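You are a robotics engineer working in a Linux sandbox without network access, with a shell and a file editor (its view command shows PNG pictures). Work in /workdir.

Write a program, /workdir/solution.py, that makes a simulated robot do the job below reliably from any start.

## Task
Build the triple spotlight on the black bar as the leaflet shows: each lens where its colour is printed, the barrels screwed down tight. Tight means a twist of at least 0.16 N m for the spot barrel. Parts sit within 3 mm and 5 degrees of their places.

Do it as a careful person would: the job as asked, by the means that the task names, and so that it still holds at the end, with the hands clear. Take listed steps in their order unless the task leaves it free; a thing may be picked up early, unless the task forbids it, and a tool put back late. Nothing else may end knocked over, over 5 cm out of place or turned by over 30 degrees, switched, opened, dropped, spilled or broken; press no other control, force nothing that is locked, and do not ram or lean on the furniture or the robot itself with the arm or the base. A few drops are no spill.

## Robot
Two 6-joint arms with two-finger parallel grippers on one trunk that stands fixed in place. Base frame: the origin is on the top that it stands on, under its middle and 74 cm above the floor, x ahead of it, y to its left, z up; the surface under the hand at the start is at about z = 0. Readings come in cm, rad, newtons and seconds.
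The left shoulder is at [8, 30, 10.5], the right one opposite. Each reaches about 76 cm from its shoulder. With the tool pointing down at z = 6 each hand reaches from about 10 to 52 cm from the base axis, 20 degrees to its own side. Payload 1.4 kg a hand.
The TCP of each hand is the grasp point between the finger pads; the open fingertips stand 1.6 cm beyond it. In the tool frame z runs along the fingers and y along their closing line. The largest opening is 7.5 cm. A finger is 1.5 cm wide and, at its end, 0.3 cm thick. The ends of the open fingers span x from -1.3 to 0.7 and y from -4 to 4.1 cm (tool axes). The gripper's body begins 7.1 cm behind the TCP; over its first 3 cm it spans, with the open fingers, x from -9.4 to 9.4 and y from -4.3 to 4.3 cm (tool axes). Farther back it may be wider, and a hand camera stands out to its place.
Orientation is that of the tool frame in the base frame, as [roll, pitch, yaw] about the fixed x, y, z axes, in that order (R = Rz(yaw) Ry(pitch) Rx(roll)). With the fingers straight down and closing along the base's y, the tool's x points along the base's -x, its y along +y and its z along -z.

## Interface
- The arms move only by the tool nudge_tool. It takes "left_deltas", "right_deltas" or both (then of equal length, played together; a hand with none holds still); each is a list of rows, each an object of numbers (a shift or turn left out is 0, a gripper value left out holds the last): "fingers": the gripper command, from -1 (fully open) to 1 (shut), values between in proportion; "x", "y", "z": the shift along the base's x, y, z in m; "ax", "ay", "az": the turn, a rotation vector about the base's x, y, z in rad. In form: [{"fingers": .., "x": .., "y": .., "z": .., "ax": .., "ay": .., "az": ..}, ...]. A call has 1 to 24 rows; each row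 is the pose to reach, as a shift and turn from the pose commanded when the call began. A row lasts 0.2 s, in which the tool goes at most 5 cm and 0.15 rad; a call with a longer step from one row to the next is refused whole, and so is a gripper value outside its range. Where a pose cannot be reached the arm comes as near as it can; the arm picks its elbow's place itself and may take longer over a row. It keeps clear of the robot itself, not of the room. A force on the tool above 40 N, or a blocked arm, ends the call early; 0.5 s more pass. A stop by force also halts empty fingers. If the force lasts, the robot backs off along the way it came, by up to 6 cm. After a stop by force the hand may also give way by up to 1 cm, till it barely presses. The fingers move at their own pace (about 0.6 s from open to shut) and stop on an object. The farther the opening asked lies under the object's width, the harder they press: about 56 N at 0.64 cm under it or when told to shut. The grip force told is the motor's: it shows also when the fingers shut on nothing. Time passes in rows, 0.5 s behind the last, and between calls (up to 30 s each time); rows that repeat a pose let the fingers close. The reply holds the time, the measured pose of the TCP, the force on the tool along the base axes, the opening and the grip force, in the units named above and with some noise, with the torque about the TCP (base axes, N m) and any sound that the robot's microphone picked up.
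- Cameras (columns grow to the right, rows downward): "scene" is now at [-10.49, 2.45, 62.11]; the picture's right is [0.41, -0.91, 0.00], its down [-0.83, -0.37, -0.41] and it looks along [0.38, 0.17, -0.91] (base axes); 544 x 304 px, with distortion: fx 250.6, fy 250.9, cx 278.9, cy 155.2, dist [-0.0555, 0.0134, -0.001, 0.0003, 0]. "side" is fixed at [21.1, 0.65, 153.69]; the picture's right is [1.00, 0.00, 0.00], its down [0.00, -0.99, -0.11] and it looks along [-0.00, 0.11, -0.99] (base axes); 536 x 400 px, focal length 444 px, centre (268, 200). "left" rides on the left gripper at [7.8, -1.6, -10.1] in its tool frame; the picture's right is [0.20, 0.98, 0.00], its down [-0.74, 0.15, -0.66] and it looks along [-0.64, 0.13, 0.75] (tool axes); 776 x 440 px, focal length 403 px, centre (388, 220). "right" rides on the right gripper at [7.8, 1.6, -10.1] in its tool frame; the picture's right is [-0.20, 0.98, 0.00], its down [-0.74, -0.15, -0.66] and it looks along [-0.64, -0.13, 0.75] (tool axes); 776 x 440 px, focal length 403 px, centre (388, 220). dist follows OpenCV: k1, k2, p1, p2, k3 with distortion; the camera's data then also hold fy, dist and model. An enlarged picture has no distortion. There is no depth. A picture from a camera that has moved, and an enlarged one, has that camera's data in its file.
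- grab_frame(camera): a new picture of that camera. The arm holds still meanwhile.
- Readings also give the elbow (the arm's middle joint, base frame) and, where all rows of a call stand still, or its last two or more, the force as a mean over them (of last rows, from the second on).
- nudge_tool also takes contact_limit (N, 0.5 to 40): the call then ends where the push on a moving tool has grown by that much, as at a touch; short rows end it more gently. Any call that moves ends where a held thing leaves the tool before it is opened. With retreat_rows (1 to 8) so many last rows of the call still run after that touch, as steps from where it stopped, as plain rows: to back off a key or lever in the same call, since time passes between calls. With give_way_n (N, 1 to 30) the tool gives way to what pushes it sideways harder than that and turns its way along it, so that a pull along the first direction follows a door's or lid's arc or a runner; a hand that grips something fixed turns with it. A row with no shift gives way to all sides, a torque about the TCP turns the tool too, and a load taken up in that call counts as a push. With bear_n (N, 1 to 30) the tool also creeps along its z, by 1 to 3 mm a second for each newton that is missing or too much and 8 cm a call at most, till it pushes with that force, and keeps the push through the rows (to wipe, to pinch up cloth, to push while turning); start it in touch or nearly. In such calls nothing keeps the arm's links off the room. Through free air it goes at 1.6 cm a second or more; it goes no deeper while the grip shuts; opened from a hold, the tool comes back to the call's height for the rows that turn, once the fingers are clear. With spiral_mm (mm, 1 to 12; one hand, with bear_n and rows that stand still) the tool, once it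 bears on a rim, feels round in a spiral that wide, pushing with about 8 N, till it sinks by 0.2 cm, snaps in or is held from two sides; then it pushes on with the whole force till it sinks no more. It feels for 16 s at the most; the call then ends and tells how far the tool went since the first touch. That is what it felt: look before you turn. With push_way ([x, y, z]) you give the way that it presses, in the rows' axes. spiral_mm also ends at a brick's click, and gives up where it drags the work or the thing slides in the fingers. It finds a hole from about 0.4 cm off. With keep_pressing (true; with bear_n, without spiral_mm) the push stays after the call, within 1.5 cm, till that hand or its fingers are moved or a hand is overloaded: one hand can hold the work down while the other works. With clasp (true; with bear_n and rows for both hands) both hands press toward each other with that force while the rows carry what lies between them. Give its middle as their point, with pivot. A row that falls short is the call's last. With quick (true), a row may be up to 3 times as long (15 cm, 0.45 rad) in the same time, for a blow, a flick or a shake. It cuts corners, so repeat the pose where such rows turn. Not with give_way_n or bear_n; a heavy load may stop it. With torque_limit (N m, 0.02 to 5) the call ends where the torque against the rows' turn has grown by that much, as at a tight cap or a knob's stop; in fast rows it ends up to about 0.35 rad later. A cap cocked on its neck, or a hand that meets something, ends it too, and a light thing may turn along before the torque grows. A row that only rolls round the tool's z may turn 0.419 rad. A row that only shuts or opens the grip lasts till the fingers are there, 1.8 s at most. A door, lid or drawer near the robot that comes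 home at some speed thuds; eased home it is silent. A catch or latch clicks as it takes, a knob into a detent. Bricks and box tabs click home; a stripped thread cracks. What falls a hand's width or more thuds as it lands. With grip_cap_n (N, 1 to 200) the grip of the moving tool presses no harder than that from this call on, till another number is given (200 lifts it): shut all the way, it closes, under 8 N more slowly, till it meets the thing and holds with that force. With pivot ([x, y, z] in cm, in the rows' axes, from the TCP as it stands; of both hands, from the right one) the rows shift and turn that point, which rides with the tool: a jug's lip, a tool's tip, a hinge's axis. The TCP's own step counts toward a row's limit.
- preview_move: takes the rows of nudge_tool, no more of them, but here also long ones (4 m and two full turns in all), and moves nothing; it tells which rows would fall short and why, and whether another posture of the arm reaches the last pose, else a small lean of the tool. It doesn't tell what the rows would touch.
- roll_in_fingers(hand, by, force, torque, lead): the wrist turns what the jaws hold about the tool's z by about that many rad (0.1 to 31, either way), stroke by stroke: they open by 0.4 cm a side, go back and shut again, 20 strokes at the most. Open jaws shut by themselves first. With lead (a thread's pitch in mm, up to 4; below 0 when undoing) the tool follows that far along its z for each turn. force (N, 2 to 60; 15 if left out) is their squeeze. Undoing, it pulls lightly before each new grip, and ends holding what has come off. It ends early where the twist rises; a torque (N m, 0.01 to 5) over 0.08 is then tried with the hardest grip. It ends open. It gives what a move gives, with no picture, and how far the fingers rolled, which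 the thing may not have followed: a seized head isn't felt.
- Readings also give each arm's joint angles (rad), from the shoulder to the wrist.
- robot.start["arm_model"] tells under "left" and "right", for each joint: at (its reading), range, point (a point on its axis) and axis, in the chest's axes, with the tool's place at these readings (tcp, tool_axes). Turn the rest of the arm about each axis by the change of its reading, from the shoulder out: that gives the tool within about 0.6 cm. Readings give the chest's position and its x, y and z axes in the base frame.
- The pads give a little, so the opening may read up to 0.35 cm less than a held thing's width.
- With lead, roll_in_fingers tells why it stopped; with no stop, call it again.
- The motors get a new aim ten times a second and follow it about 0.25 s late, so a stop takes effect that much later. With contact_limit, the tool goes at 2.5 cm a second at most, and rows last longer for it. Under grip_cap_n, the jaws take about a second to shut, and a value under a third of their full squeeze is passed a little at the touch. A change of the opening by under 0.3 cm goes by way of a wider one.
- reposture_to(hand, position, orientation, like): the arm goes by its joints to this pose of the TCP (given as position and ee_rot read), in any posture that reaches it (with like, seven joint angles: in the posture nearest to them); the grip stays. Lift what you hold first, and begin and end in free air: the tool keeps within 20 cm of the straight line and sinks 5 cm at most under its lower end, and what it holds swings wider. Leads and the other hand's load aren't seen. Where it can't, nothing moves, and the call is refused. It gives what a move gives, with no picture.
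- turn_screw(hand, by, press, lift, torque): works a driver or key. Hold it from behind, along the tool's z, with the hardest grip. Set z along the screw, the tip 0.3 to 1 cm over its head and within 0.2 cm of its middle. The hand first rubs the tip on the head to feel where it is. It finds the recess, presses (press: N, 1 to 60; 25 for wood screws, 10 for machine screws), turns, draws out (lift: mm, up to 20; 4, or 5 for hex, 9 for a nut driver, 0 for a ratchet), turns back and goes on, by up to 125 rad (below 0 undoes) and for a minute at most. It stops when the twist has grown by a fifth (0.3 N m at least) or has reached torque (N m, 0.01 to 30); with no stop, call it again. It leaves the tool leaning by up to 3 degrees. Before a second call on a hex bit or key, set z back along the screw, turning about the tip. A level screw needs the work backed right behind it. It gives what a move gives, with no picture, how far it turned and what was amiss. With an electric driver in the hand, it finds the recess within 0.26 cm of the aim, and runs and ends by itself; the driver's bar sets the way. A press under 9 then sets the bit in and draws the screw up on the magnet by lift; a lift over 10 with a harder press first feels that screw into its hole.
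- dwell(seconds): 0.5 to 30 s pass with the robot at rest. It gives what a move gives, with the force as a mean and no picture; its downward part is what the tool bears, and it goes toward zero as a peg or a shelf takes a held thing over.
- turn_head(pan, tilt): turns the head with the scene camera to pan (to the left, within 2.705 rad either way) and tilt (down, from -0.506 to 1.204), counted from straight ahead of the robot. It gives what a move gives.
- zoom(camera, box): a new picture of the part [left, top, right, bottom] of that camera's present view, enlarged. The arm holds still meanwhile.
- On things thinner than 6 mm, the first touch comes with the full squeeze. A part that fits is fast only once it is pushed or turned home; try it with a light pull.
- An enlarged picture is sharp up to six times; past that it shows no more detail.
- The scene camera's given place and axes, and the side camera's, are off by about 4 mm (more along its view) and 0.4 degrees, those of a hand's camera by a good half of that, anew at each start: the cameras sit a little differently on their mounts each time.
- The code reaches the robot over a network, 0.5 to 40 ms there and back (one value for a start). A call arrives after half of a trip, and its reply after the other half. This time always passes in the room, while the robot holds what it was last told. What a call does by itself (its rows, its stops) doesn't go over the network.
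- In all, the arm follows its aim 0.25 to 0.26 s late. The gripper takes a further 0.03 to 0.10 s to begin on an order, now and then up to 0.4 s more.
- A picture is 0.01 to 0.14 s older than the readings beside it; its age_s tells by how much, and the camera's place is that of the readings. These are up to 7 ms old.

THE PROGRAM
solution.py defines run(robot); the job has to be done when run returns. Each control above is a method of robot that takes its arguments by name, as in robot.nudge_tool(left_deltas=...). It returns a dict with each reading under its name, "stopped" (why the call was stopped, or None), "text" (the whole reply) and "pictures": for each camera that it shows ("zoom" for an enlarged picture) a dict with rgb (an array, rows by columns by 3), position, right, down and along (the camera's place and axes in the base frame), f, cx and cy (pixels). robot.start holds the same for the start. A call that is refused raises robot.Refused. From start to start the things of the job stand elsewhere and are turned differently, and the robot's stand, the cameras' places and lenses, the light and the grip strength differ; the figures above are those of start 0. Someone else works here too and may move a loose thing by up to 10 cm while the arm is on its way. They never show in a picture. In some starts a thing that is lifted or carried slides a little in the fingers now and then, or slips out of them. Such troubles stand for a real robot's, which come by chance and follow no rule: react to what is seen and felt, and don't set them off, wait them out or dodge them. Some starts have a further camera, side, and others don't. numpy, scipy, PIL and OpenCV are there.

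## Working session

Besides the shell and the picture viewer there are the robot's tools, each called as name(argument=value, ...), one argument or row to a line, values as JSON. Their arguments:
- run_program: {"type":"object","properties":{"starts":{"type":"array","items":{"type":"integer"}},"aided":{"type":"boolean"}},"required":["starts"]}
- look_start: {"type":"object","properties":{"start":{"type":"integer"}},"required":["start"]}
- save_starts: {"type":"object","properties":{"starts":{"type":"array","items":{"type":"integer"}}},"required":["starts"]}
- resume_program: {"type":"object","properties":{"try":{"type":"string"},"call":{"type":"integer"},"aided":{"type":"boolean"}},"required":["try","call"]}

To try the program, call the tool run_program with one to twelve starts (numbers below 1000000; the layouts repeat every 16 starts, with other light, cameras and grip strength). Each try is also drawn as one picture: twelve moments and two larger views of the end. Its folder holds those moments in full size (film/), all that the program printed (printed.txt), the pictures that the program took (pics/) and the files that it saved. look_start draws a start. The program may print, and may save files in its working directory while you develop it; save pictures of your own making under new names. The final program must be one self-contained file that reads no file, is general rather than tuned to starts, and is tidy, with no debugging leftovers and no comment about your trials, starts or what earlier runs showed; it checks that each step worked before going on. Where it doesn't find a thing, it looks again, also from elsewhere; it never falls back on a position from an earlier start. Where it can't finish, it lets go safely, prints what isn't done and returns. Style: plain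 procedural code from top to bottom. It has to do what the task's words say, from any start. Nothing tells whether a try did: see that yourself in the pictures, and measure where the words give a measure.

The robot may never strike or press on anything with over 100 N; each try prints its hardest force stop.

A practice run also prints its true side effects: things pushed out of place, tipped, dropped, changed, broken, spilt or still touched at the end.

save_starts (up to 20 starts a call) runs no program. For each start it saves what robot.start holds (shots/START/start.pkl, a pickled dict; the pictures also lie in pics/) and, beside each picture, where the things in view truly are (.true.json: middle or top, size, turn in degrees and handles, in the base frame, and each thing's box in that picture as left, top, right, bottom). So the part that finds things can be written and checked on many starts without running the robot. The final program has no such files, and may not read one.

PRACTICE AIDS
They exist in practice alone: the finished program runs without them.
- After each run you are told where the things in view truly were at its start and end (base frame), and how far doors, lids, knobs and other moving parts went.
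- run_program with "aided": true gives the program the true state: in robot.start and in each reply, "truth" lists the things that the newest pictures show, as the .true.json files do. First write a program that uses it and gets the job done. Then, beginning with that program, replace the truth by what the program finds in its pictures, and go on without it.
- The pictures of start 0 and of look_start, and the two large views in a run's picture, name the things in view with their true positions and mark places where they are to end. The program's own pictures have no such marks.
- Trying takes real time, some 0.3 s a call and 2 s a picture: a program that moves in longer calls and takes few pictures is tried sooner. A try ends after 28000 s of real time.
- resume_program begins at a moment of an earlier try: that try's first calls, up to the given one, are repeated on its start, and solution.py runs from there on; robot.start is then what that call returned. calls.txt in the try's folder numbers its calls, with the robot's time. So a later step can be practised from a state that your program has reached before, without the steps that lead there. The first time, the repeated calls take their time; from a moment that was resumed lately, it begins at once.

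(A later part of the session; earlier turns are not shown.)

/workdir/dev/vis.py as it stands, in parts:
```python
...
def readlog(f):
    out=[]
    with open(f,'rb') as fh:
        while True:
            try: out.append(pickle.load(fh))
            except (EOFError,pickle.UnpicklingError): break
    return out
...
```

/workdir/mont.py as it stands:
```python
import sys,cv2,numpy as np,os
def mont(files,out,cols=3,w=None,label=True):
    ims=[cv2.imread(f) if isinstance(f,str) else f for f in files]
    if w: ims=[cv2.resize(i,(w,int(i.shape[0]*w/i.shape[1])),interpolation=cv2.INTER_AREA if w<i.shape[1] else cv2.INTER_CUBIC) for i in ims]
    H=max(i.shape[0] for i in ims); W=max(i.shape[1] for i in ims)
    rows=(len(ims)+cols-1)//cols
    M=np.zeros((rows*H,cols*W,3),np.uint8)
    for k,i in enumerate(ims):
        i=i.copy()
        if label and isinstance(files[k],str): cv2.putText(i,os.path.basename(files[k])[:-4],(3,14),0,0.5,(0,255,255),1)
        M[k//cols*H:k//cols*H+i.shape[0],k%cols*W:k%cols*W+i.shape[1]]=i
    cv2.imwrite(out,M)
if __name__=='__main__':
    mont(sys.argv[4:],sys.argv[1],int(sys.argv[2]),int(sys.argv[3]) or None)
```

```bash
cd /workdir && grep -n -A70 -m1 "cup was lost" runs/025_start79/trace.txt | cut -c1-260
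```

```text
150: 276   !! pick_up a cup was lost from sight []
151- 276  withdraw 
152- 281  survey 
153- 304  survey [bar 0.85] ['blue', 'white', 'amber'] [314.5 -83.2  -0.    0.    0.   91.1] [('barrel', 12, -15), ('lens', 19, -24), ('barrel', 41, -13), ('barrel', 31, -30), ('lens', 42, -22), ('cup', 42, 26), ('cup', 46, 40), ('lens', 15, -47)] {} [2, 2, 3]
154- 304  approach left ('cup', None) at [45.7 40.2] seat 1 spot None cost 0.4 tilt 0 head 1.05->7.20  t=515 real=1107
155- 307   sight_part True [cup 0.97] change [ 2.1 -1.3  0.  -0.  -0.   0. ] bias [ 1.1  7.8 -1.3 -5.6]
156- 307  approach False
157- 307  approach left ('cup', None) at [41.8 25.7] seat 1 spot None cost 0.3 tilt 0 head 5.11->9.69  t=536 real=1123
158- 311   sight_part True [cup 0.95,cup 0.98] change [-0.   3.7  0.  -0.   0.  -0. ] bias [ 3.2  7.8 -1.1 -4.8]
159- 311  approach True
160- 311  pick_up 
161- 313   sight_part True [cup 0.97,cup 0.97] change [ 0.4  0.6  0.  -0.   0.  -0. ] bias [ 3.2  7.5 -1.1 -3.4]
162- 315   sight_part True [cup 0.98] change [ 0.1 -0.3  0.   0.   0.  -0. ] bias [ 3.2  7.4 -1.1 -3.1]
163- 317   sight_part True [cup 0.98] change [ 0.3 -0.2  0.  -0.  -0.  -0. ] bias [ 3.3  7.4 -1.1 -3.4]
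164- 319   sight_part True [cup 0.97] change [-0.2 -0.  -0.   0.  -0.   0. ] bias [ 3.3  7.4 -1.1 -3.5]
165- 320   grip True 4.3
166- 321  mount 
167- 324   measure [cup 0.93,bar 0.76] rel [-24.   13.   33.2  -1.7  -1.2  -0.3] inhand [-1.  -0.3 -0.4 -0.1  0.  -0. ] bar [-20.7  11.2] bias [  1.9   8.9  -1.4 -15.9]
168- 326   measure [cup 0.95,bar 0.78] rel [-0.4  0.1 16.1  1.5 -0.1  0.1] inhand [-0.  0.  0. -0.  0. -0.] bar [-2.1  0.5] bias [  3.5   7.9  -1.1 -14.1]
169- 328   measure [cup 0.95,bar 0.87] rel [-1.5  1.9  4.3 -0.3 -0.1 -0.3] inhand [-0.1  0.1  0.1  0.   0.1  0. ] bar [-0.6 -0.1] bias [  3.3   8.3  -1.4 -15.2]
170- 330   measure [cup 0.97,bar 0.88] rel [ 1.8  0.2 14.1  0.6 -0.6  0.1] inhand [ 0. -0. -0.  0. -0. -0.] bar [ 0.1 -0.3] bias [  3.5   8.1  -1.1 -15.2]
171- 332   measure [cup 0.94,bar 0.89] rel [-1.4  0.9  6.6  0.8  0.3  0.2] inhand [-0.  0.  0. -0.  0.  0.] bar [-0.1  0.1] bias [  3.5   8.   -1.  -14.9]
172- 334   measure [cup 0.95,bar 0.89] rel [ 1.1  1.6 10.4  0.8 -0.2 -0.2] inhand [ 0.  0.  0.  0. -0. -0.] bar [-0.1  0. ] bias [  3.6   8.   -1.1 -15.3]
173- 335   sink_by 1.19 went 1.12 F [1.2, -4.5, 8.0]
174- 336   measure [cup 0.94,bar 0.85] rel [-0.   0.8 -0.8  0.1  0.1 -0.2] inhand [-0.  0.  0.  0.  0.  0.] bar [-0.3  0.4] bias [  3.4   8.2  -1.2 -15. ]
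175- 339   inspect [cup 0.98,bar 0.78] [-0.1  1.2 -0.4 -0.1 -0.  -0.2] bias [  3.2   8.2  -1.2 -15.5]
176- 340  approach left ('cup', None) at [47.7 42.4] seat 0 spot None cost 2.6 tilt 0.45 head 0.26->5.24  t=598 real=1249
177- 344   sight_part True [cup 0.93] change [ 0.7 -0.5  0.   0.   0.   0. ] bias [  2.3   7.5  -1.2 -15.3]
178- 344  approach True
179- 344  pick_up 
180- 346   sight_part True [cup 0.97,cup 0.93] change [-1.2  1.6 -0.  -0.  -0.   0. ] bias [  2.1   7.4  -1.2 -14. ]
181- 348   sight_part True [cup 0.91] change [ 0.7 -0.7 -0.   0.   0.  -0. ] bias [  2.3   7.4  -1.2 -15.3]
182- 349   grip True 4.3
183- 350  mount 
184- 353    !! measure a sighting does not fit the left arm's readings [cup 0.79,bar 0.77]
185- 353   !! mount a sighting does not fit the left arm's readings []
186- 353  withdraw 
187- 356   send right {} F [0.8, 0.4, 0.5] M [-0.02, 0.0, 0.0] stopped in row 2 (left hand): the arm was blocked; the commanded pose is now the measured one ['stops so far: 1', 'stopped in row 2 (left hand): the arm was blocked; the commanded pose is now the m
188- 357   send right {} F [-1.0, 0.1, 0.2] M [0.03, -0.02, -0.02]  ['stops so far: 1']
189- 359   send left {} F [-1.2, -2.4, -1.4] M [-0.02, -0.02, -0.01]  ['stops so far: 1']
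190- 359  survey 
191- 382  survey [bar 0.82] ['blue', 'white', 'amber'] [314.5 -83.2  -0.    0.    0.   90.9] [('barrel', 12, -15), ('barrel', 41, -13), ('lens', 19, -24), ('barrel', 31, -30), ('lens', 42, -23), ('lens', 15, -47)] {} [2, 3, 3]
192- 382  set_down 
193- 384   send left {} F [0.6, 1.3, -0.3] M [0.02, 0.03, -0.05]  ['stops so far: 1']
194- 386   send left {} F [0.1, -1.1, 1.6] M [0.04, 0.07, -0.07]  ['stops so far: 1']
195- 387    send left {} F [-0.1, 0.9, 2.5] M [0.09, -0.02, -0.03]  ['stops so far: 1']
196- 387   sink_by 0.50 went 0.40 F [-0.1, 0.9, 2.5]
197- 388    send left {} F [-0.1, -0.4, 8.7] M [0.2, 0.01, 0.0]  ['stops so far: 1']
198- 388   sink_by 0.50 went -0.07 F [-0.1, -0.4, 8.7]
199- 388   !! set_down a cup does not get down to the table []
200- 388  withdraw 
201- 389   send left {} F [-0.7, 1.5, 2.3] M [0.02, 0.0, 0.02]  ['stops so far: 1']
202- 390   send left {} F [-0.3, 2.6, -2.2] M [-0.04, -0.02, -0.04]  ['stops so far: 1']
203- 391   send right {} F [-0.9, -0.3, 0.3] M [-0.02, 0.01, 0.01]  ['stops so far: 1']
204- 392   send right {} F [-0.4, 0.7, -1.0] M [0.02, 0.0, 0.01]  ['stops so far: 1']
205- 394   send left {} F [-0.8, -2.6, -2.0] M [-0.02, 0.02, 0.04]  ['stops so far: 1']
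206- 394  survey 
207- 417  survey [bar 0.82] ['blue', 'white', 'amber'] [314.6 -83.2  -0.    0.    0.   90.9] [('barrel', 12, -15), ('barrel', 41, -13), ('lens', 19, -24), ('barrel', 31, -30), ('lens', 42, -22), ('lens', 15, -47)] {} [2, 3, 3]
208- 417  set_down 
209- 419   send left {} F [0.0, 0.9, 0.2] M [0.0, 0.04, -0.03]  ['stops so far: 1']
210- 421   send left {} F [-1.0, 0.4, 1.5] M [0.01, 0.03, -0.01]  ['stops so far: 1']
211- 422    send left {} F [0.4, 0.1, 1.2] M [0.01, 0.06, -0.03]  ['stops so far: 1']
212- 422   sink_by 0.50 went 0.57 F [0.4, 0.1, 1.2]
213- 423    send left {} F [-1.1, 0.1, 6.8] M [0.11, 0.17, -0.03]  ['stops so far: 1']
214- 423   sink_by 0.50 went 0.01 F [-1.1, 0.1, 6.8]
215- 424    send left {} F [-1.1, 0.7, 10.0] M [0.08, 0.21, -0.03]  ['stops so far: 1']
216- 424   sink_by 0.50 went -0.17 F [-1.1, 0.7, 10.0]
217- 424   !! set_down a cup does not get down to the table []
218- 424  withdraw 
219- 425   send left {} F [1.2, 0.4, 2.5] M [0.02, 0.09, 0.01]  ['stops so far: 1']
220- 426   send left {} F [-1.3, 1.0, -2.5] M [-0.02, -0.02, 0.0]  ['stops so far: 1']
```

```bash
cd /workdir && grep -n -B8 -A6 "blocked" runs/025_start80/trace.txt | grep -v "hardest press.*\]$" | cut -c1-300 | head -50; grep -n "blocked" runs/025_start80/trace.txt | cut -c1-400; cat dev/ctx.sh
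```

```text
241- 463   measure [lens 0.94,bar 0.81] rel [ 0.9 -0.5  9.6  0.2 -0.7 -0.3] inhand [ 0.1 -0.1 -0.1 -0.  -0.  -0. ] bar [ 0.2 -0.2] bias [-0.5 -1.  -0.8 -3.7]
242- 465   measure [lens 0.93,bar 0.78] rel [ 0.1  0.7  7.1  0.  -0.3  0. ] inhand [ 0.  -0.  -0.  -0.1 -0.  -0. ] bar [-0.1 -0.1] bias [-0.5 -0.9 -0.9 -3.6]
243- 467   measure [lens 0.93,bar 0.81] rel [ 0.8  1.   8.  -0.1 -0.4 -0.1] inhand [-0. -0. -0.  0.  0. -0.] bar [-0.1 -0.1] bias [-0.6 -0.9 -0.8 -3.6]
244- 469   measure [lens 0.93,bar 0.82] rel [ 0.4  0.8  7.9 -0.3 -0.3 -0.1] inhand [ 0.  0.  0. -0.  0. -0.] bar [-0.  -0.2] bias [-0.6 -0.9 -0.8 -3.7]
245- 470   sink_by 1.04 went 0.79 F [0.5, 1.7, 6.5]
246- 471   measure [lens 0.96,bar 0.78] rel [-0.4  0.7  0.8 -0.4 -0.3 -0.2] inhand [-0.  -0.  -0.   0.   0.1 -0. ] bar [ 0.  -0.4] bias [-0.7 -1.1 -0.8 -3.9]
247- 474   inspect [lens 0.92,bar 0.70] [-0.3  0.5  1.1 -0.2  0.2 -0.1] bias [-0.7 -1.3 -0.7 -4.3]
248- 475  approach right ('barrel', None) at [ 17.2 -20.3] seat 0 spot None cost 1.0 tilt 0.2 head 6.15->7.07  t=815 real=1670
250: 476   !! approach the right arm was stopped: stopped in row 15 (right hand): the arm was blocked (forearm on something outside); the commanded pose is now the measured one []
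251- 476  withdraw 
257- 482  survey 
258- 505  survey [bar 0.82] ['blue', 'white', 'amber'] [187.4  47.7   0.    0.    0.  107.4] [('barrel', 5, -12), ('barrel', 17, -20), ('barrel', 43, -3)] {} [4, 4, 4]
259- 505  approach right ('barrel', None) at [ 16.8 -20.3] seat 0 spot None cost 1.1 tilt 0.2 head 1.44->7.07  t=833 real=1728
261: 507   !! approach the right arm was stopped: stopped in row 10 (right hand): the arm was blocked (forearm on something outside); the commanded pose is now the measured one []
262- 507  withdraw 
249: 476   send right {} F [-3.9, 5.2, -1.0] M [-0.12, -0.02, 0.0] stopped in row 15 (right hand): the arm was blocked (forearm on something outside); the commanded pose is now the measured one ['the right forearm leant on something, up to 53 N', 'hardest press of base, trunk or arm so far: 48 N', 'stops so far: 1', 'stopped in row 15 (right hand): the arm was blocked (forearm on something outside
250: 476   !! approach the right arm was stopped: stopped in row 15 (right hand): the arm was blocked (forearm on something outside); the commanded pose is now the measured one []
260: 507   send right {} F [-0.7, 2.0, -0.1] M [-0.03, -0.03, -0.04] stopped in row 10 (right hand): the arm was blocked (forearm on something outside); the commanded pose is now the measured one ['the right forearm leant on something, up to 79 N', 'hardest press of base, trunk or arm so far: 78 N', 'stops so far: 2', 'stopped in row 10 (right hand): the arm was blocked (forearm on something outsi
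261: 507   !! approach the right arm was stopped: stopped in row 10 (right hand): the arm was blocked (forearm on something outside); the commanded pose is now the measured one []
#!/bin/bash
# ctx.sh dir from to [width]
awk -v a=$2 -v b=$3 '$1>=a && $1<=b' /workdir/runs/$1/trace.txt | grep -v "send.*\['stops so far[^']*'\]$" | cut -c1-${4:-190}
```

```bash
cd /workdir && cat dev/vis.py | head -40; python3 - <<'E'
import sys; sys.path.insert(0,'/workdir/dev')
from vis import *
np.set_printoptions(precision=2,suppress=True,linewidth=200)
log=readlog('/workdir/runs/025_start80/log.pkl')
for i in (474,475,476,477,505,506,507):
    n,k,r=log[i]
    print(i,n,[ (kk,len(v)) for kk,v in k.items() if 'deltas' in kk], r.get('right_position'), r.get('right_ee_rot'), r.get('right_joint angles'), r.get('right_elbow'), r.get('head pan, tilt'))
print(log[476][2]['text'])
E
```

```text
import numpy as np, json, cv2
from scipy.spatial.transform import Rotation as Rot
from scipy import ndimage as ndi
from scipy.optimize import least_squares
def load(f):
    f=f[:-4] if f.endswith('.png') else f
    p=json.load(open(f+'.json'))
    for k in ('position','right','down','along','dist'):
        if k in p: p[k]=np.array(p[k],float)
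    p['rgb']=cv2.imread(f+'.png')[:,:,::-1].copy()
    return p
def axes(p): 
    R=np.array([p['right'],p['down'],p['along']]); u,s,v=np.linalg.svd(R); return u@v
def proj(p,P):
    d=(np.asarray(P,float)-p['position'])@axes(p).T
    x=d[...,0]/d[...,2]; y=d[...,1]/d[...,2]
    if 'dist' in p:
        k1,k2,p1,p2,k3=p['dist']; r2=x*x+y*y; k=1+r2*(k1+r2*(k2+r2*k3))
        x,y=x*k+2*p1*x*y+p2*(r2+2*x*x), y*k+p1*(r2+2*y*y)+2*p2*x*y
    return np.stack([p['cx']+p['f']*x,p['cy']+p.get('fy',p['f'])*y],-1)
def rect(p,c,z,half,res):
    g=np.arange(-half,half+1e-6,res)
    X,Y=np.meshgrid(-g,-g,indexing='ij')
    P=np.stack([c[0]+X,c[1]+Y,np.full(X.shape,z)],-1)
    uv=proj(p,P).astype(np.float32)-0.5
    return cv2.remap(p['rgb'],uv[...,0],uv[...,1],cv2.INTER_CUBIC)
import pickle
def readlog(f):
    out=[]
    with open(f,'rb') as fh:
        while True:
            try: out.append(pickle.load(fh))
            except (EOFError,pickle.UnpicklingError): break
    return out
def pic(r,k=None):
    k=k or list(r['pictures'])[0]
    p=dict(r['pictures'][k]); p['rgb']=cv2.imdecode(p['rgb'],1)[:,:,::-1].copy(); return p
474 zoom [] None None None None None
475 nudge_tool [('right_deltas', 4)] [20.05, 3.93, 12.26] [3.136, 0.196, -2.212] [1.169, 0.356, 0.0, 1.4, 1.197, 1.611, 0.234] [10.4, -19.7, 35.31] [0.152, 1.011]
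476 nudge_tool [('right_deltas', 18)] [12.63, -18.64, 16.52] [2.998, 0.26, 3.14] [0.932, -0.661, 0.0, 2.093, 1.438, 1.689, 0.899] [-2.53, -41.38, 31.3] [0.152, 1.011]
477 nudge_tool [('left_deltas', 2)] [12.97, -18.92, 16.48] [3.006, 0.262, -3.14] [0.904, -0.661, 0.0, 2.094, 1.438, 1.689, 0.869] [-2.8, -41.19, 31.3] [0.152, 1.011]
505 zoom [] None None None None None
506 nudge_tool [('right_deltas', 24)] [16.57, -29.51, 16.0] [-3.033, 0.33, -2.401] [0.122, -0.785, 0.0, 2.149, 1.443, 1.473, -0.585] [-10.48, -32.0, 29.2] [0.175, 1.009]
507 nudge_tool [('right_deltas', 14)] [14.75, -26.44, 15.22] [-2.964, 0.351, -1.859] [0.496, -0.897, 0.0, 2.211, 1.452, 1.456, -0.733] [-10.42, -38.88, 26.99] [0.175, 1.009]
time: 822.1
left_position: [15.57, 46.41, 17.29]
left_ee_rot: [-3.135, 0.075, -2.046]
left_force: [0.2, -0.6, -0.4]
left_wrist_torque: [-0.03, -0.03, 0.02]
left_grip_width: 6.64
left_gripper_force: 0.1
left_joint angles: [-1.056, -0.195, 0.0, 1.799, 1.463, 1.567, 0.04]
left_elbow: [4.48, 27.3, 36.39]
right_position: [12.63, -18.64, 16.52]
right_ee_rot: [2.998, 0.26, 3.14]
right_force: [-3.9, 5.2, -1.0]
right_wrist_torque: [-0.12, -0.02, 0.0]
right_grip_width: 7.47
right_gripper_force: 0.0
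right_joint angles: [0.932, -0.661, 0.0, 2.093, 1.438, 1.689, 0.899]
right_elbow: [-2.53, -41.38, 31.3]
right joints allow a turn about the tool's z of: [1.222, -2.793]
the right forearm leant on something, up to 53 N
chest position: [0.01, -0.02, 10.49]
chest axes: [[1.0, 0.0, -0.0001], [0.0, 1.0, 0.0], [0.0001, 0.0, 1.0]]
head pan, tilt: [0.152, 1.011]
hardest press of base, trunk or arm so far: 48 N
stops so far: 1
stopped in row 15 (right hand): the arm was blocked (forearm on something outside); the commanded pose is now the measured one
```

View /workdir/runs/025_start80/film.png

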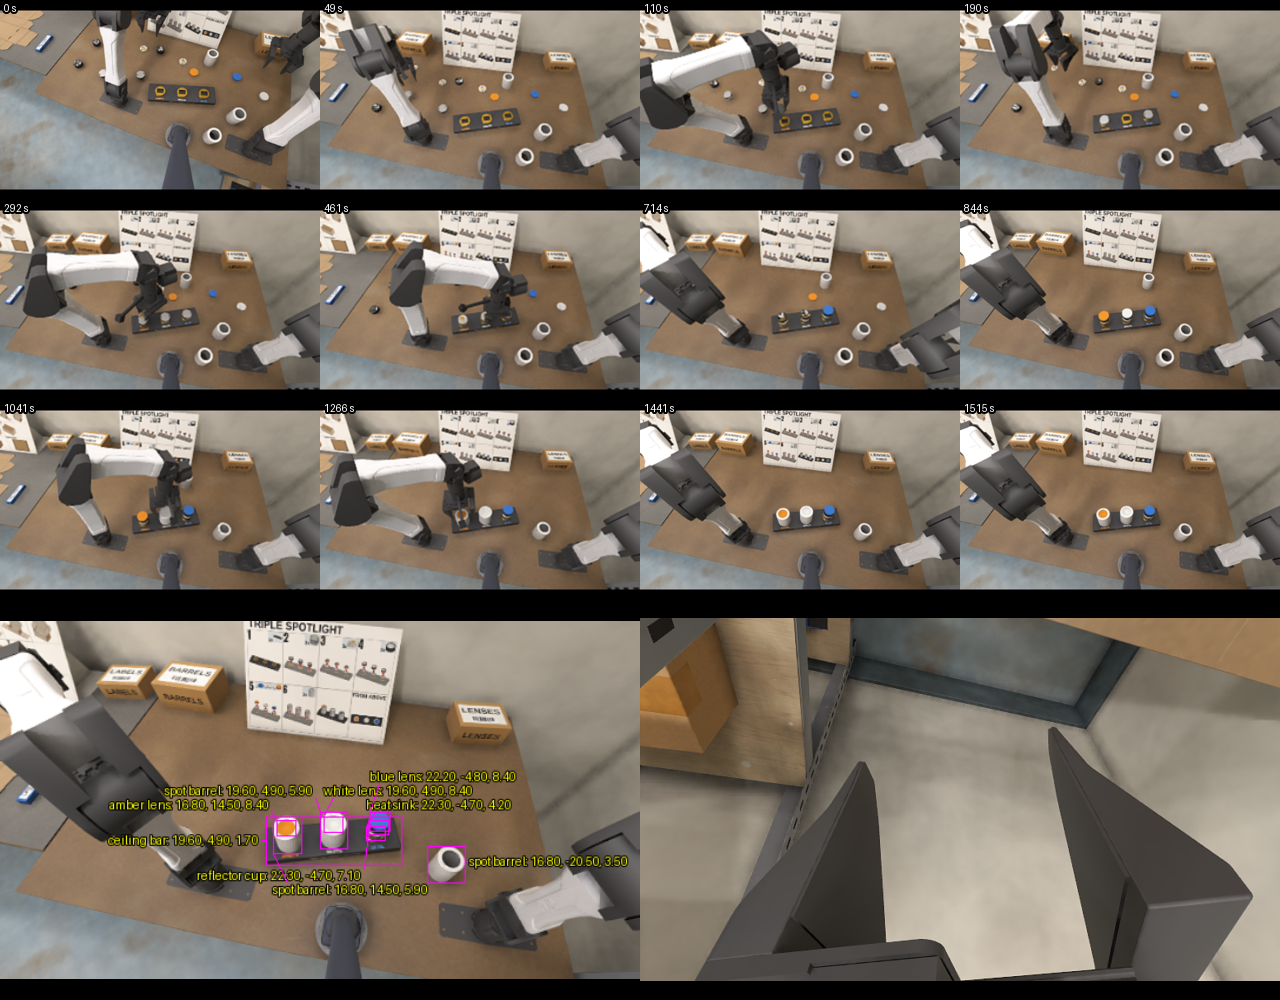

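```bash
cd /workdir && ls shots | tr '\n' ' '; ls shots/*/pics/*side.png | tr '\n' ' '; python3 mont.py /tmp/m.jpg 4 480 $(ls shots/*/pics/*side.png | head -12)
```

```text
0 1 10 11 12 13 14 15 2 3 4 5 6 7 8 9 shots/0/pics/000_side.png shots/1/pics/000_side.png shots/10/pics/000_side.png shots/11/pics/000_side.png shots/12/pics/000_side.png shots/13/pics/000_side.png shots/14/pics/000_side.png shots/15/pics/000_side.png shots/2/pics/000_side.png shots/3/pics/000_side.png shots/4/pics/000_side.png shots/5/pics/000_side.png shots/6/pics/000_side.png shots/7/pics/000_side.png shots/8/pics/000_side.png shots/9/pics/000_side.png 
```

View /tmp/m.jpg

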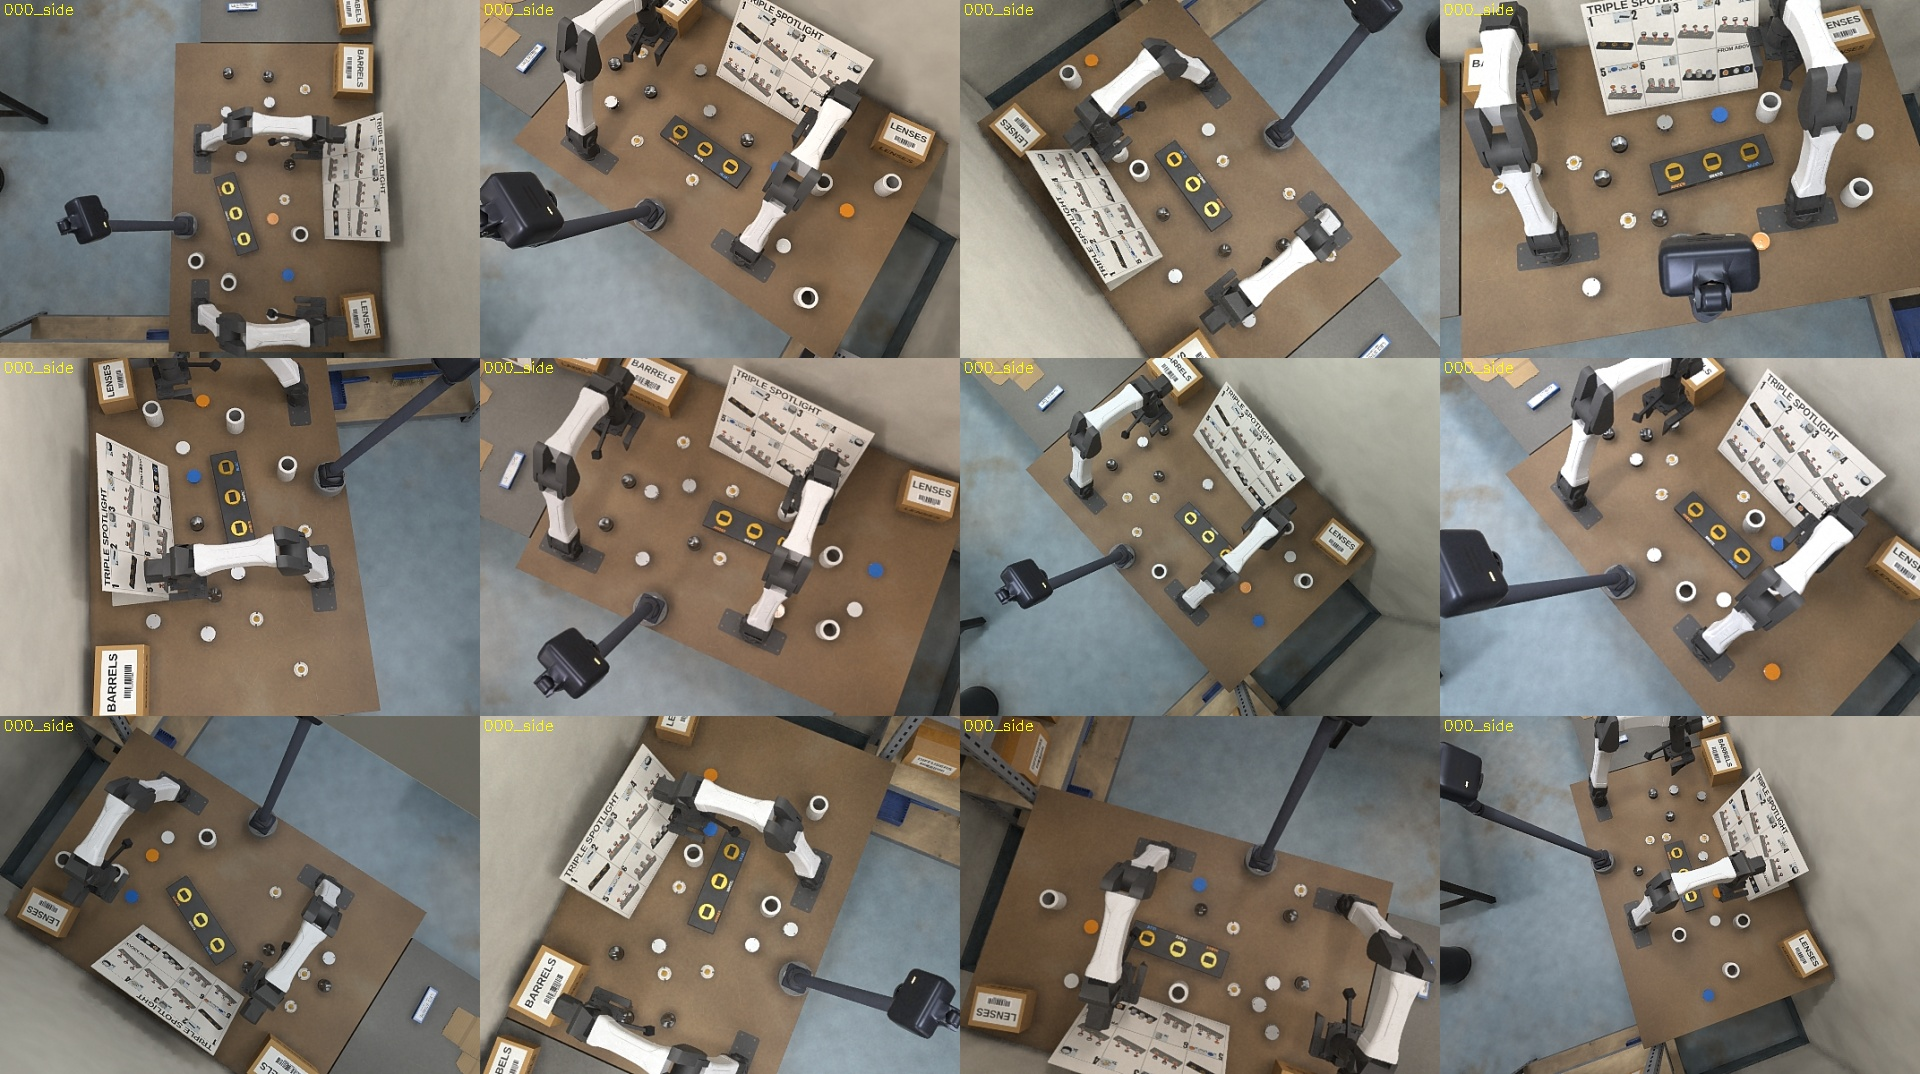

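```bash
cd /workdir && cat dev/t9.py; cat dev/ds.py | head -50; grep -n "def approach" -A16 dev/src_024/70_handle.py; dev/ctx.sh 025_start86 277 300 300 | head -20;  dev/ctx.sh 025_start90 165 260 260 | head -40
```

```text
from sv import *
import pickle,time
L=lib(); globals().update(L); np.set_printoptions(precision=1,suppress=True,linewidth=200)
for h,y in(('left',30),('right',-30)): ARMS[h]=dict(shoulder=np.array([6,y,10.5]),slant=np.zeros(3),rise=0.,held=None,mishaps=[])
D=pickle.load(open('/tmp/surveys.pkl','rb'))
def carton_gap(S,pts):
    g=99
    for t in S['truth']:
        if 'carton' in t['name']:
            q=np.abs(carry(inverse(upright(t['centre'],np.radians(t['yaw']))),pts))-np.array(t['size'])/2; g=min(g,q.max(1).min())
    return g
for s in [int(a) for a in sys.argv[1:]] or D:
    S=D[s]; t0=time.time()
    w=dict(loose=[],stacks=[[],[],[]],setbacks=0,overhang=overhang_map(S['tiles']),colours=['amber','white','blue'])
    for t in S['truth']:
        P=upright([*t['centre'][:2],0],np.radians(t.get('yaw',0)))
        if t['name']=='ceiling bar': w['bar']=P
        elif (t['name'] in NAMES or t['name'].endswith('lens')) and t['centre'][:2]!=[43.8,-28.0]: w['loose'].append(dict(kind=NAMES.get(t['name'],'lens'),colour=t['name'].split()[0] if t['name'].endswith('lens') else None,pose=P,relays=0))
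    line=''
    try:
      for kind in PARTS:
        line+=' |%s'%kind[:3]
        while any(kind not in st for st in w['stacks']):
            m=choose_move(w,[t for t in w['loose'] if t['kind']==kind]); th=m['thing']
            cg=carton_gap(S,carry(grasp_of(m),hand_points(open_width(kind))))
            line+=' %s%s%.1f%s%s'%(m['hand'][0],'' if m['spot'] is None else '>',m['cost'],'/%g'%m['tilt'] if abs(m['tilt'])>.25 else '',' CARTON%.1f'%cg if cg<1.5 else '')
            if m['spot'] is None:
                w['stacks'][m['seat']].append(kind); w['loose']=[t for t in w['loose'] if t is not th]
                if kind=='barrel': line+='[%d]'%len(plan_strokes(w,m['seat'])[2])
            else: th['pose']=upright(m['spot'],yaw_of(th['pose'])+m['end_heading']-m['heading']); th['relays']+=1
    except Setback as e: line+=' FAIL %s %s'%(e,[t['pose'][:2,3] for t in w['loose'] if t['kind']==kind])
    print(s,'%.0fs'%(time.time()-t0),line,flush=True)
import pickle,glob,copy,numpy as np,cv2,sys
sys.path.insert(0,'/workdir/dev')
from sv import lib
cv2.setNumThreads(1)
NAMES={'heat sink':'sink','led module':'led','reflector cup':'cup','spot barrel':'barrel','amber lens':'lens','white lens':'lens','blue lens':'lens'}
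def records(pat='022',fns=('measure','inspect')):
    for f in sorted(glob.glob('/workdir/runs/%s*/views.pkl'%pat)):
        for r in pickle.load(open(f,'rb')):
            if r['fn'] in fns: r['run']=f.split('/')[-2].split('start')[1]; yield r
def restore(L,r):
    L['ARMS'].clear(); L['ARMS'].update(copy.deepcopy(r['arms']))
    for a in L['ARMS'].values(): a.setdefault('errors',[np.zeros(4)]); a.setdefault('mishaps',[])
    v=dict(copy.deepcopy(r['view']),rgb=cv2.imread(r['png'])[:,:,::-1].copy())
    return copy.deepcopy(r['world']),v
def true_stacks(r):
    b=[t for t in r['truth'] if t['name']=='ceiling bar']
    return b[0] if b else None
def draw(L,v,groups,text=''):
    im=v['rgb'][:,:,::-1].copy()
    for edges,col in groups:
        for q in L['project'](v,edges[:,:3]): cv2.circle(im,(int(q[0]*16-8),int(q[1]*16-8)),18,col,-1,cv2.LINE_AA,4)
    cv2.putText(im,text,(3,20),0,.6,(0,255,255),2); return im
def sheet(ims,cols,name='/tmp/m.png',w=620):
    ims=[cv2.resize(i,(w,int(w*i.shape[0]/i.shape[1])),interpolation=cv2.INTER_AREA) for i in ims]
    h=max(i.shape[0] for i in ims); ims=[np.pad(i,((0,h-i.shape[0]),(0,0),(0,0))) for i in ims]
    ims+=[0*ims[0]]*(-len(ims)%cols)
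    cv2.imwrite(name,np.vstack([np.hstack(ims[i:i+cols]) for i in range(0,len(ims),cols)]))
44:def approach(robot, world, move):
45-    """Takes the hand over the part and looks; tells whether the move still suits what it sees."""
46-    hand, thing = move["hand"], move["thing"]
47-    planned = dict(thing)
48-    make_way(robot, world, hand)
49-    ARMS[hand]["fingers"] = 1 - open_width(thing["kind"]) / 3.75
50-    travel(robot, world, hand, grasp_of(move) @ pose((0, 0, -9)))
51-    view, found = hand_view(robot, hand), False
52-    for guess in whereabouts(world, view, thing):
53-        if not found:
54-            thing["pose"] = guess
55-            found = sight_part(robot, hand, thing, 2.5, (2, 0.06, 1))
56-    around = [other for other in loose_parts(world, aim_view(view, hand)) if distance(other, thing) < 16]
57-    if not found or any(distance(other, thing) < 2 and label(other) != label(thing) for other in around):
58-        forget(world, thing)
59-        raise Setback("a %s is no longer where it was" % thing["kind"])
60-    count = len(world["loose"])
 277  approach left ('cup', None) at [17.  27.5] seat 0 spot [12.  8.  0.] cost 4.6 tilt -0.65 head 6.02->6.54  t=509 real=1083
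 279   send left {} F [-0.6, -0.6, 1.6] M [0.03, 0.0, 0.03] a pose was out of reach ["left hand out of reach, approached as far as the arm can: row 21 (row 21: the arm would meet the robot's body; short by 1.2 cm and 0.157 rad)"]
 279   !! approach the left arm was stopped: a pose was out of reach []
 279  withdraw 
 284  survey 
 165   inspect [led 0.90,bar 0.71] [ 0.6  0.2 -0.2  0.3 -0.  -0.4] bias [-0.7  0.5  2.8 -1.4]
 166  approach left ('led', None) at [ 8.7 16.1] seat 1 spot None cost 2.8 tilt -0.35 head 4.71->7.46  t=280 real=571
 171   sight_part True [led 0.93] change [ 3.6 -0.6  0.  -0.   0.   0.1] bias [ 0.4  3.7 -0.7  0.5]
 171  approach True
 171  pick_up 
 173   sight_part True [led 0.94,led 0.97] change [ 0.6 -1.6  0.   0.  -0.   0. ] bias [ 0.2  3.8 -0.7  1.8]
 174   send left {} F [-0.4, 0.7, 0.7] M [0.05, -0.01, 0.03] a pose was out of reach ["left hand out of reach, approached as far as the arm can: row 3 (row 3: the arm would meet the robot's body; short by 0.9 cm and 0.035 rad)"]
 174   !! pick_up the left arm was stopped: a pose was out of reach []
 174  withdraw 
 180  survey 
 203  survey [bar 0.88] ['blue', 'white', 'amber'] [307.4 -51.5   0.    0.    0.   87.7] [('barrel', 42, -19), ('lens', 15, -16), ('barrel', 43, -28), ('barrel', 40, -59), ('lens', 33, -38), ('led', 9, 16), ('cup', 44, -4), ('cup', 37, 17), ('cup', 21, 27), ('
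 203  approach right ('led', None) at [ 9.2 15.8] seat 1 spot [16.  0.  0.] cost 3.3 tilt 0.6 head 1.96->7.59  t=318 real=655
 208   sight_part True [led 0.94] change [-13.2   0.3   0.    0.   -0.   -2.1] bias [-2.3  0.7  2.6 -6.7]
 208  approach True
 208  pick_up 
 210   sight_part True [led 0.94] change [-1.2 -1.2  0.   0.   0.  -0. ] bias [-2.3  0.8  2.6 -8.3]
 212   sight_part True [led 0.94] change [-0.3 -0.3  0.   0.   0.   0.1] bias [-2.3  0.8  2.6 -8. ]
 214   sight_part True [led 0.94] change [-0.2  0.  -0.  -0.   0.  -0.1] bias [-2.3  0.8  2.6 -8.3]
 216   sight_part True [led 0.92] change [-0.2  0.1 -0.   0.  -0.  -0. ] bias [-2.3  0.9  2.6 -8.1]
 218   sight_part True [led 0.95] change [ 0.2 -0.1  0.  -0.  -0.   0. ] bias [-2.3  0.8  2.6 -8.1]
 219   grip True 3.88
 220  set_down 
 224   sink_by 0.50 went 0.44 F [-0.5, -0.1, 1.6]
 225   sink_by 0.50 went 0.51 F [-0.7, 0.1, 2.3]
 226   sink_by 0.50 went 0.50 F [-0.4, 0.3, 2.5]
 227   sink_by 0.50 went 0.49 F [-0.7, 0.3, 1.7]
 228   sink_by 0.50 went 0.02 F [-1.0, -0.5, 3.9]
 229   sink_by 0.50 went 0.02 F [-1.2, -1.6, 6.5]
 232  approach right ('led', None) at [16.3  0.9] seat 1 spot None cost 0.2 tilt 0 head 0.13->6.68  t=390 real=748
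 235   sight_part True [led 0.94] change [-0.   1.8  0.  -0.  -0.  -0.4] bias [-0.5  1.2  2.6 -4.3]
 235  approach True
 235  pick_up 
 237   sight_part True [led 0.93,led 0.88] change [0.4 0.8 0.  0.  0.  0. ] bias [-0.6  1.1  2.6 -3.3]
 239   sight_part True [led 0.93] change [ 0.2 -0.1  0.   0.  -0.  -0.1] bias [-0.6  1.1  2.6 -3.2]
 240   grip True 3.88
 241  mount 
 243   measure [led 0.88,bar 0.78] rel [-9.4  8.1 44.2 -1.1 -0.4  0.7] inhand [-0.8  0.3 -0.3  0.   0.1  0.3] bar [ 9.3 -9.3] bias [-1.   0.2  3.1 -2.3]
 245   measure [led 0.87,bar 0.74] rel [ 2.1 -0.3 23.3 -0.2 -0.2 -0.1] inhand [-0.   0.   0.   0.   0.1 -0.1] bar [-0.2  0.5] bias [-0.9  0.1  3.2 -2. ]
 247   measure [led 0.89,bar 0.73] rel [ 0.4 -0.5 10.7  0.3  0.2  0.2] inhand [ 0.  -0.1 -0.1  0.   0.  -0.1] bar [0.3 0.8] bias [-0.6  0.4  3.2 -1.8]
 248   sink_by 0.92 went 0.78 F [0.2, -0.6, 2.0]
```

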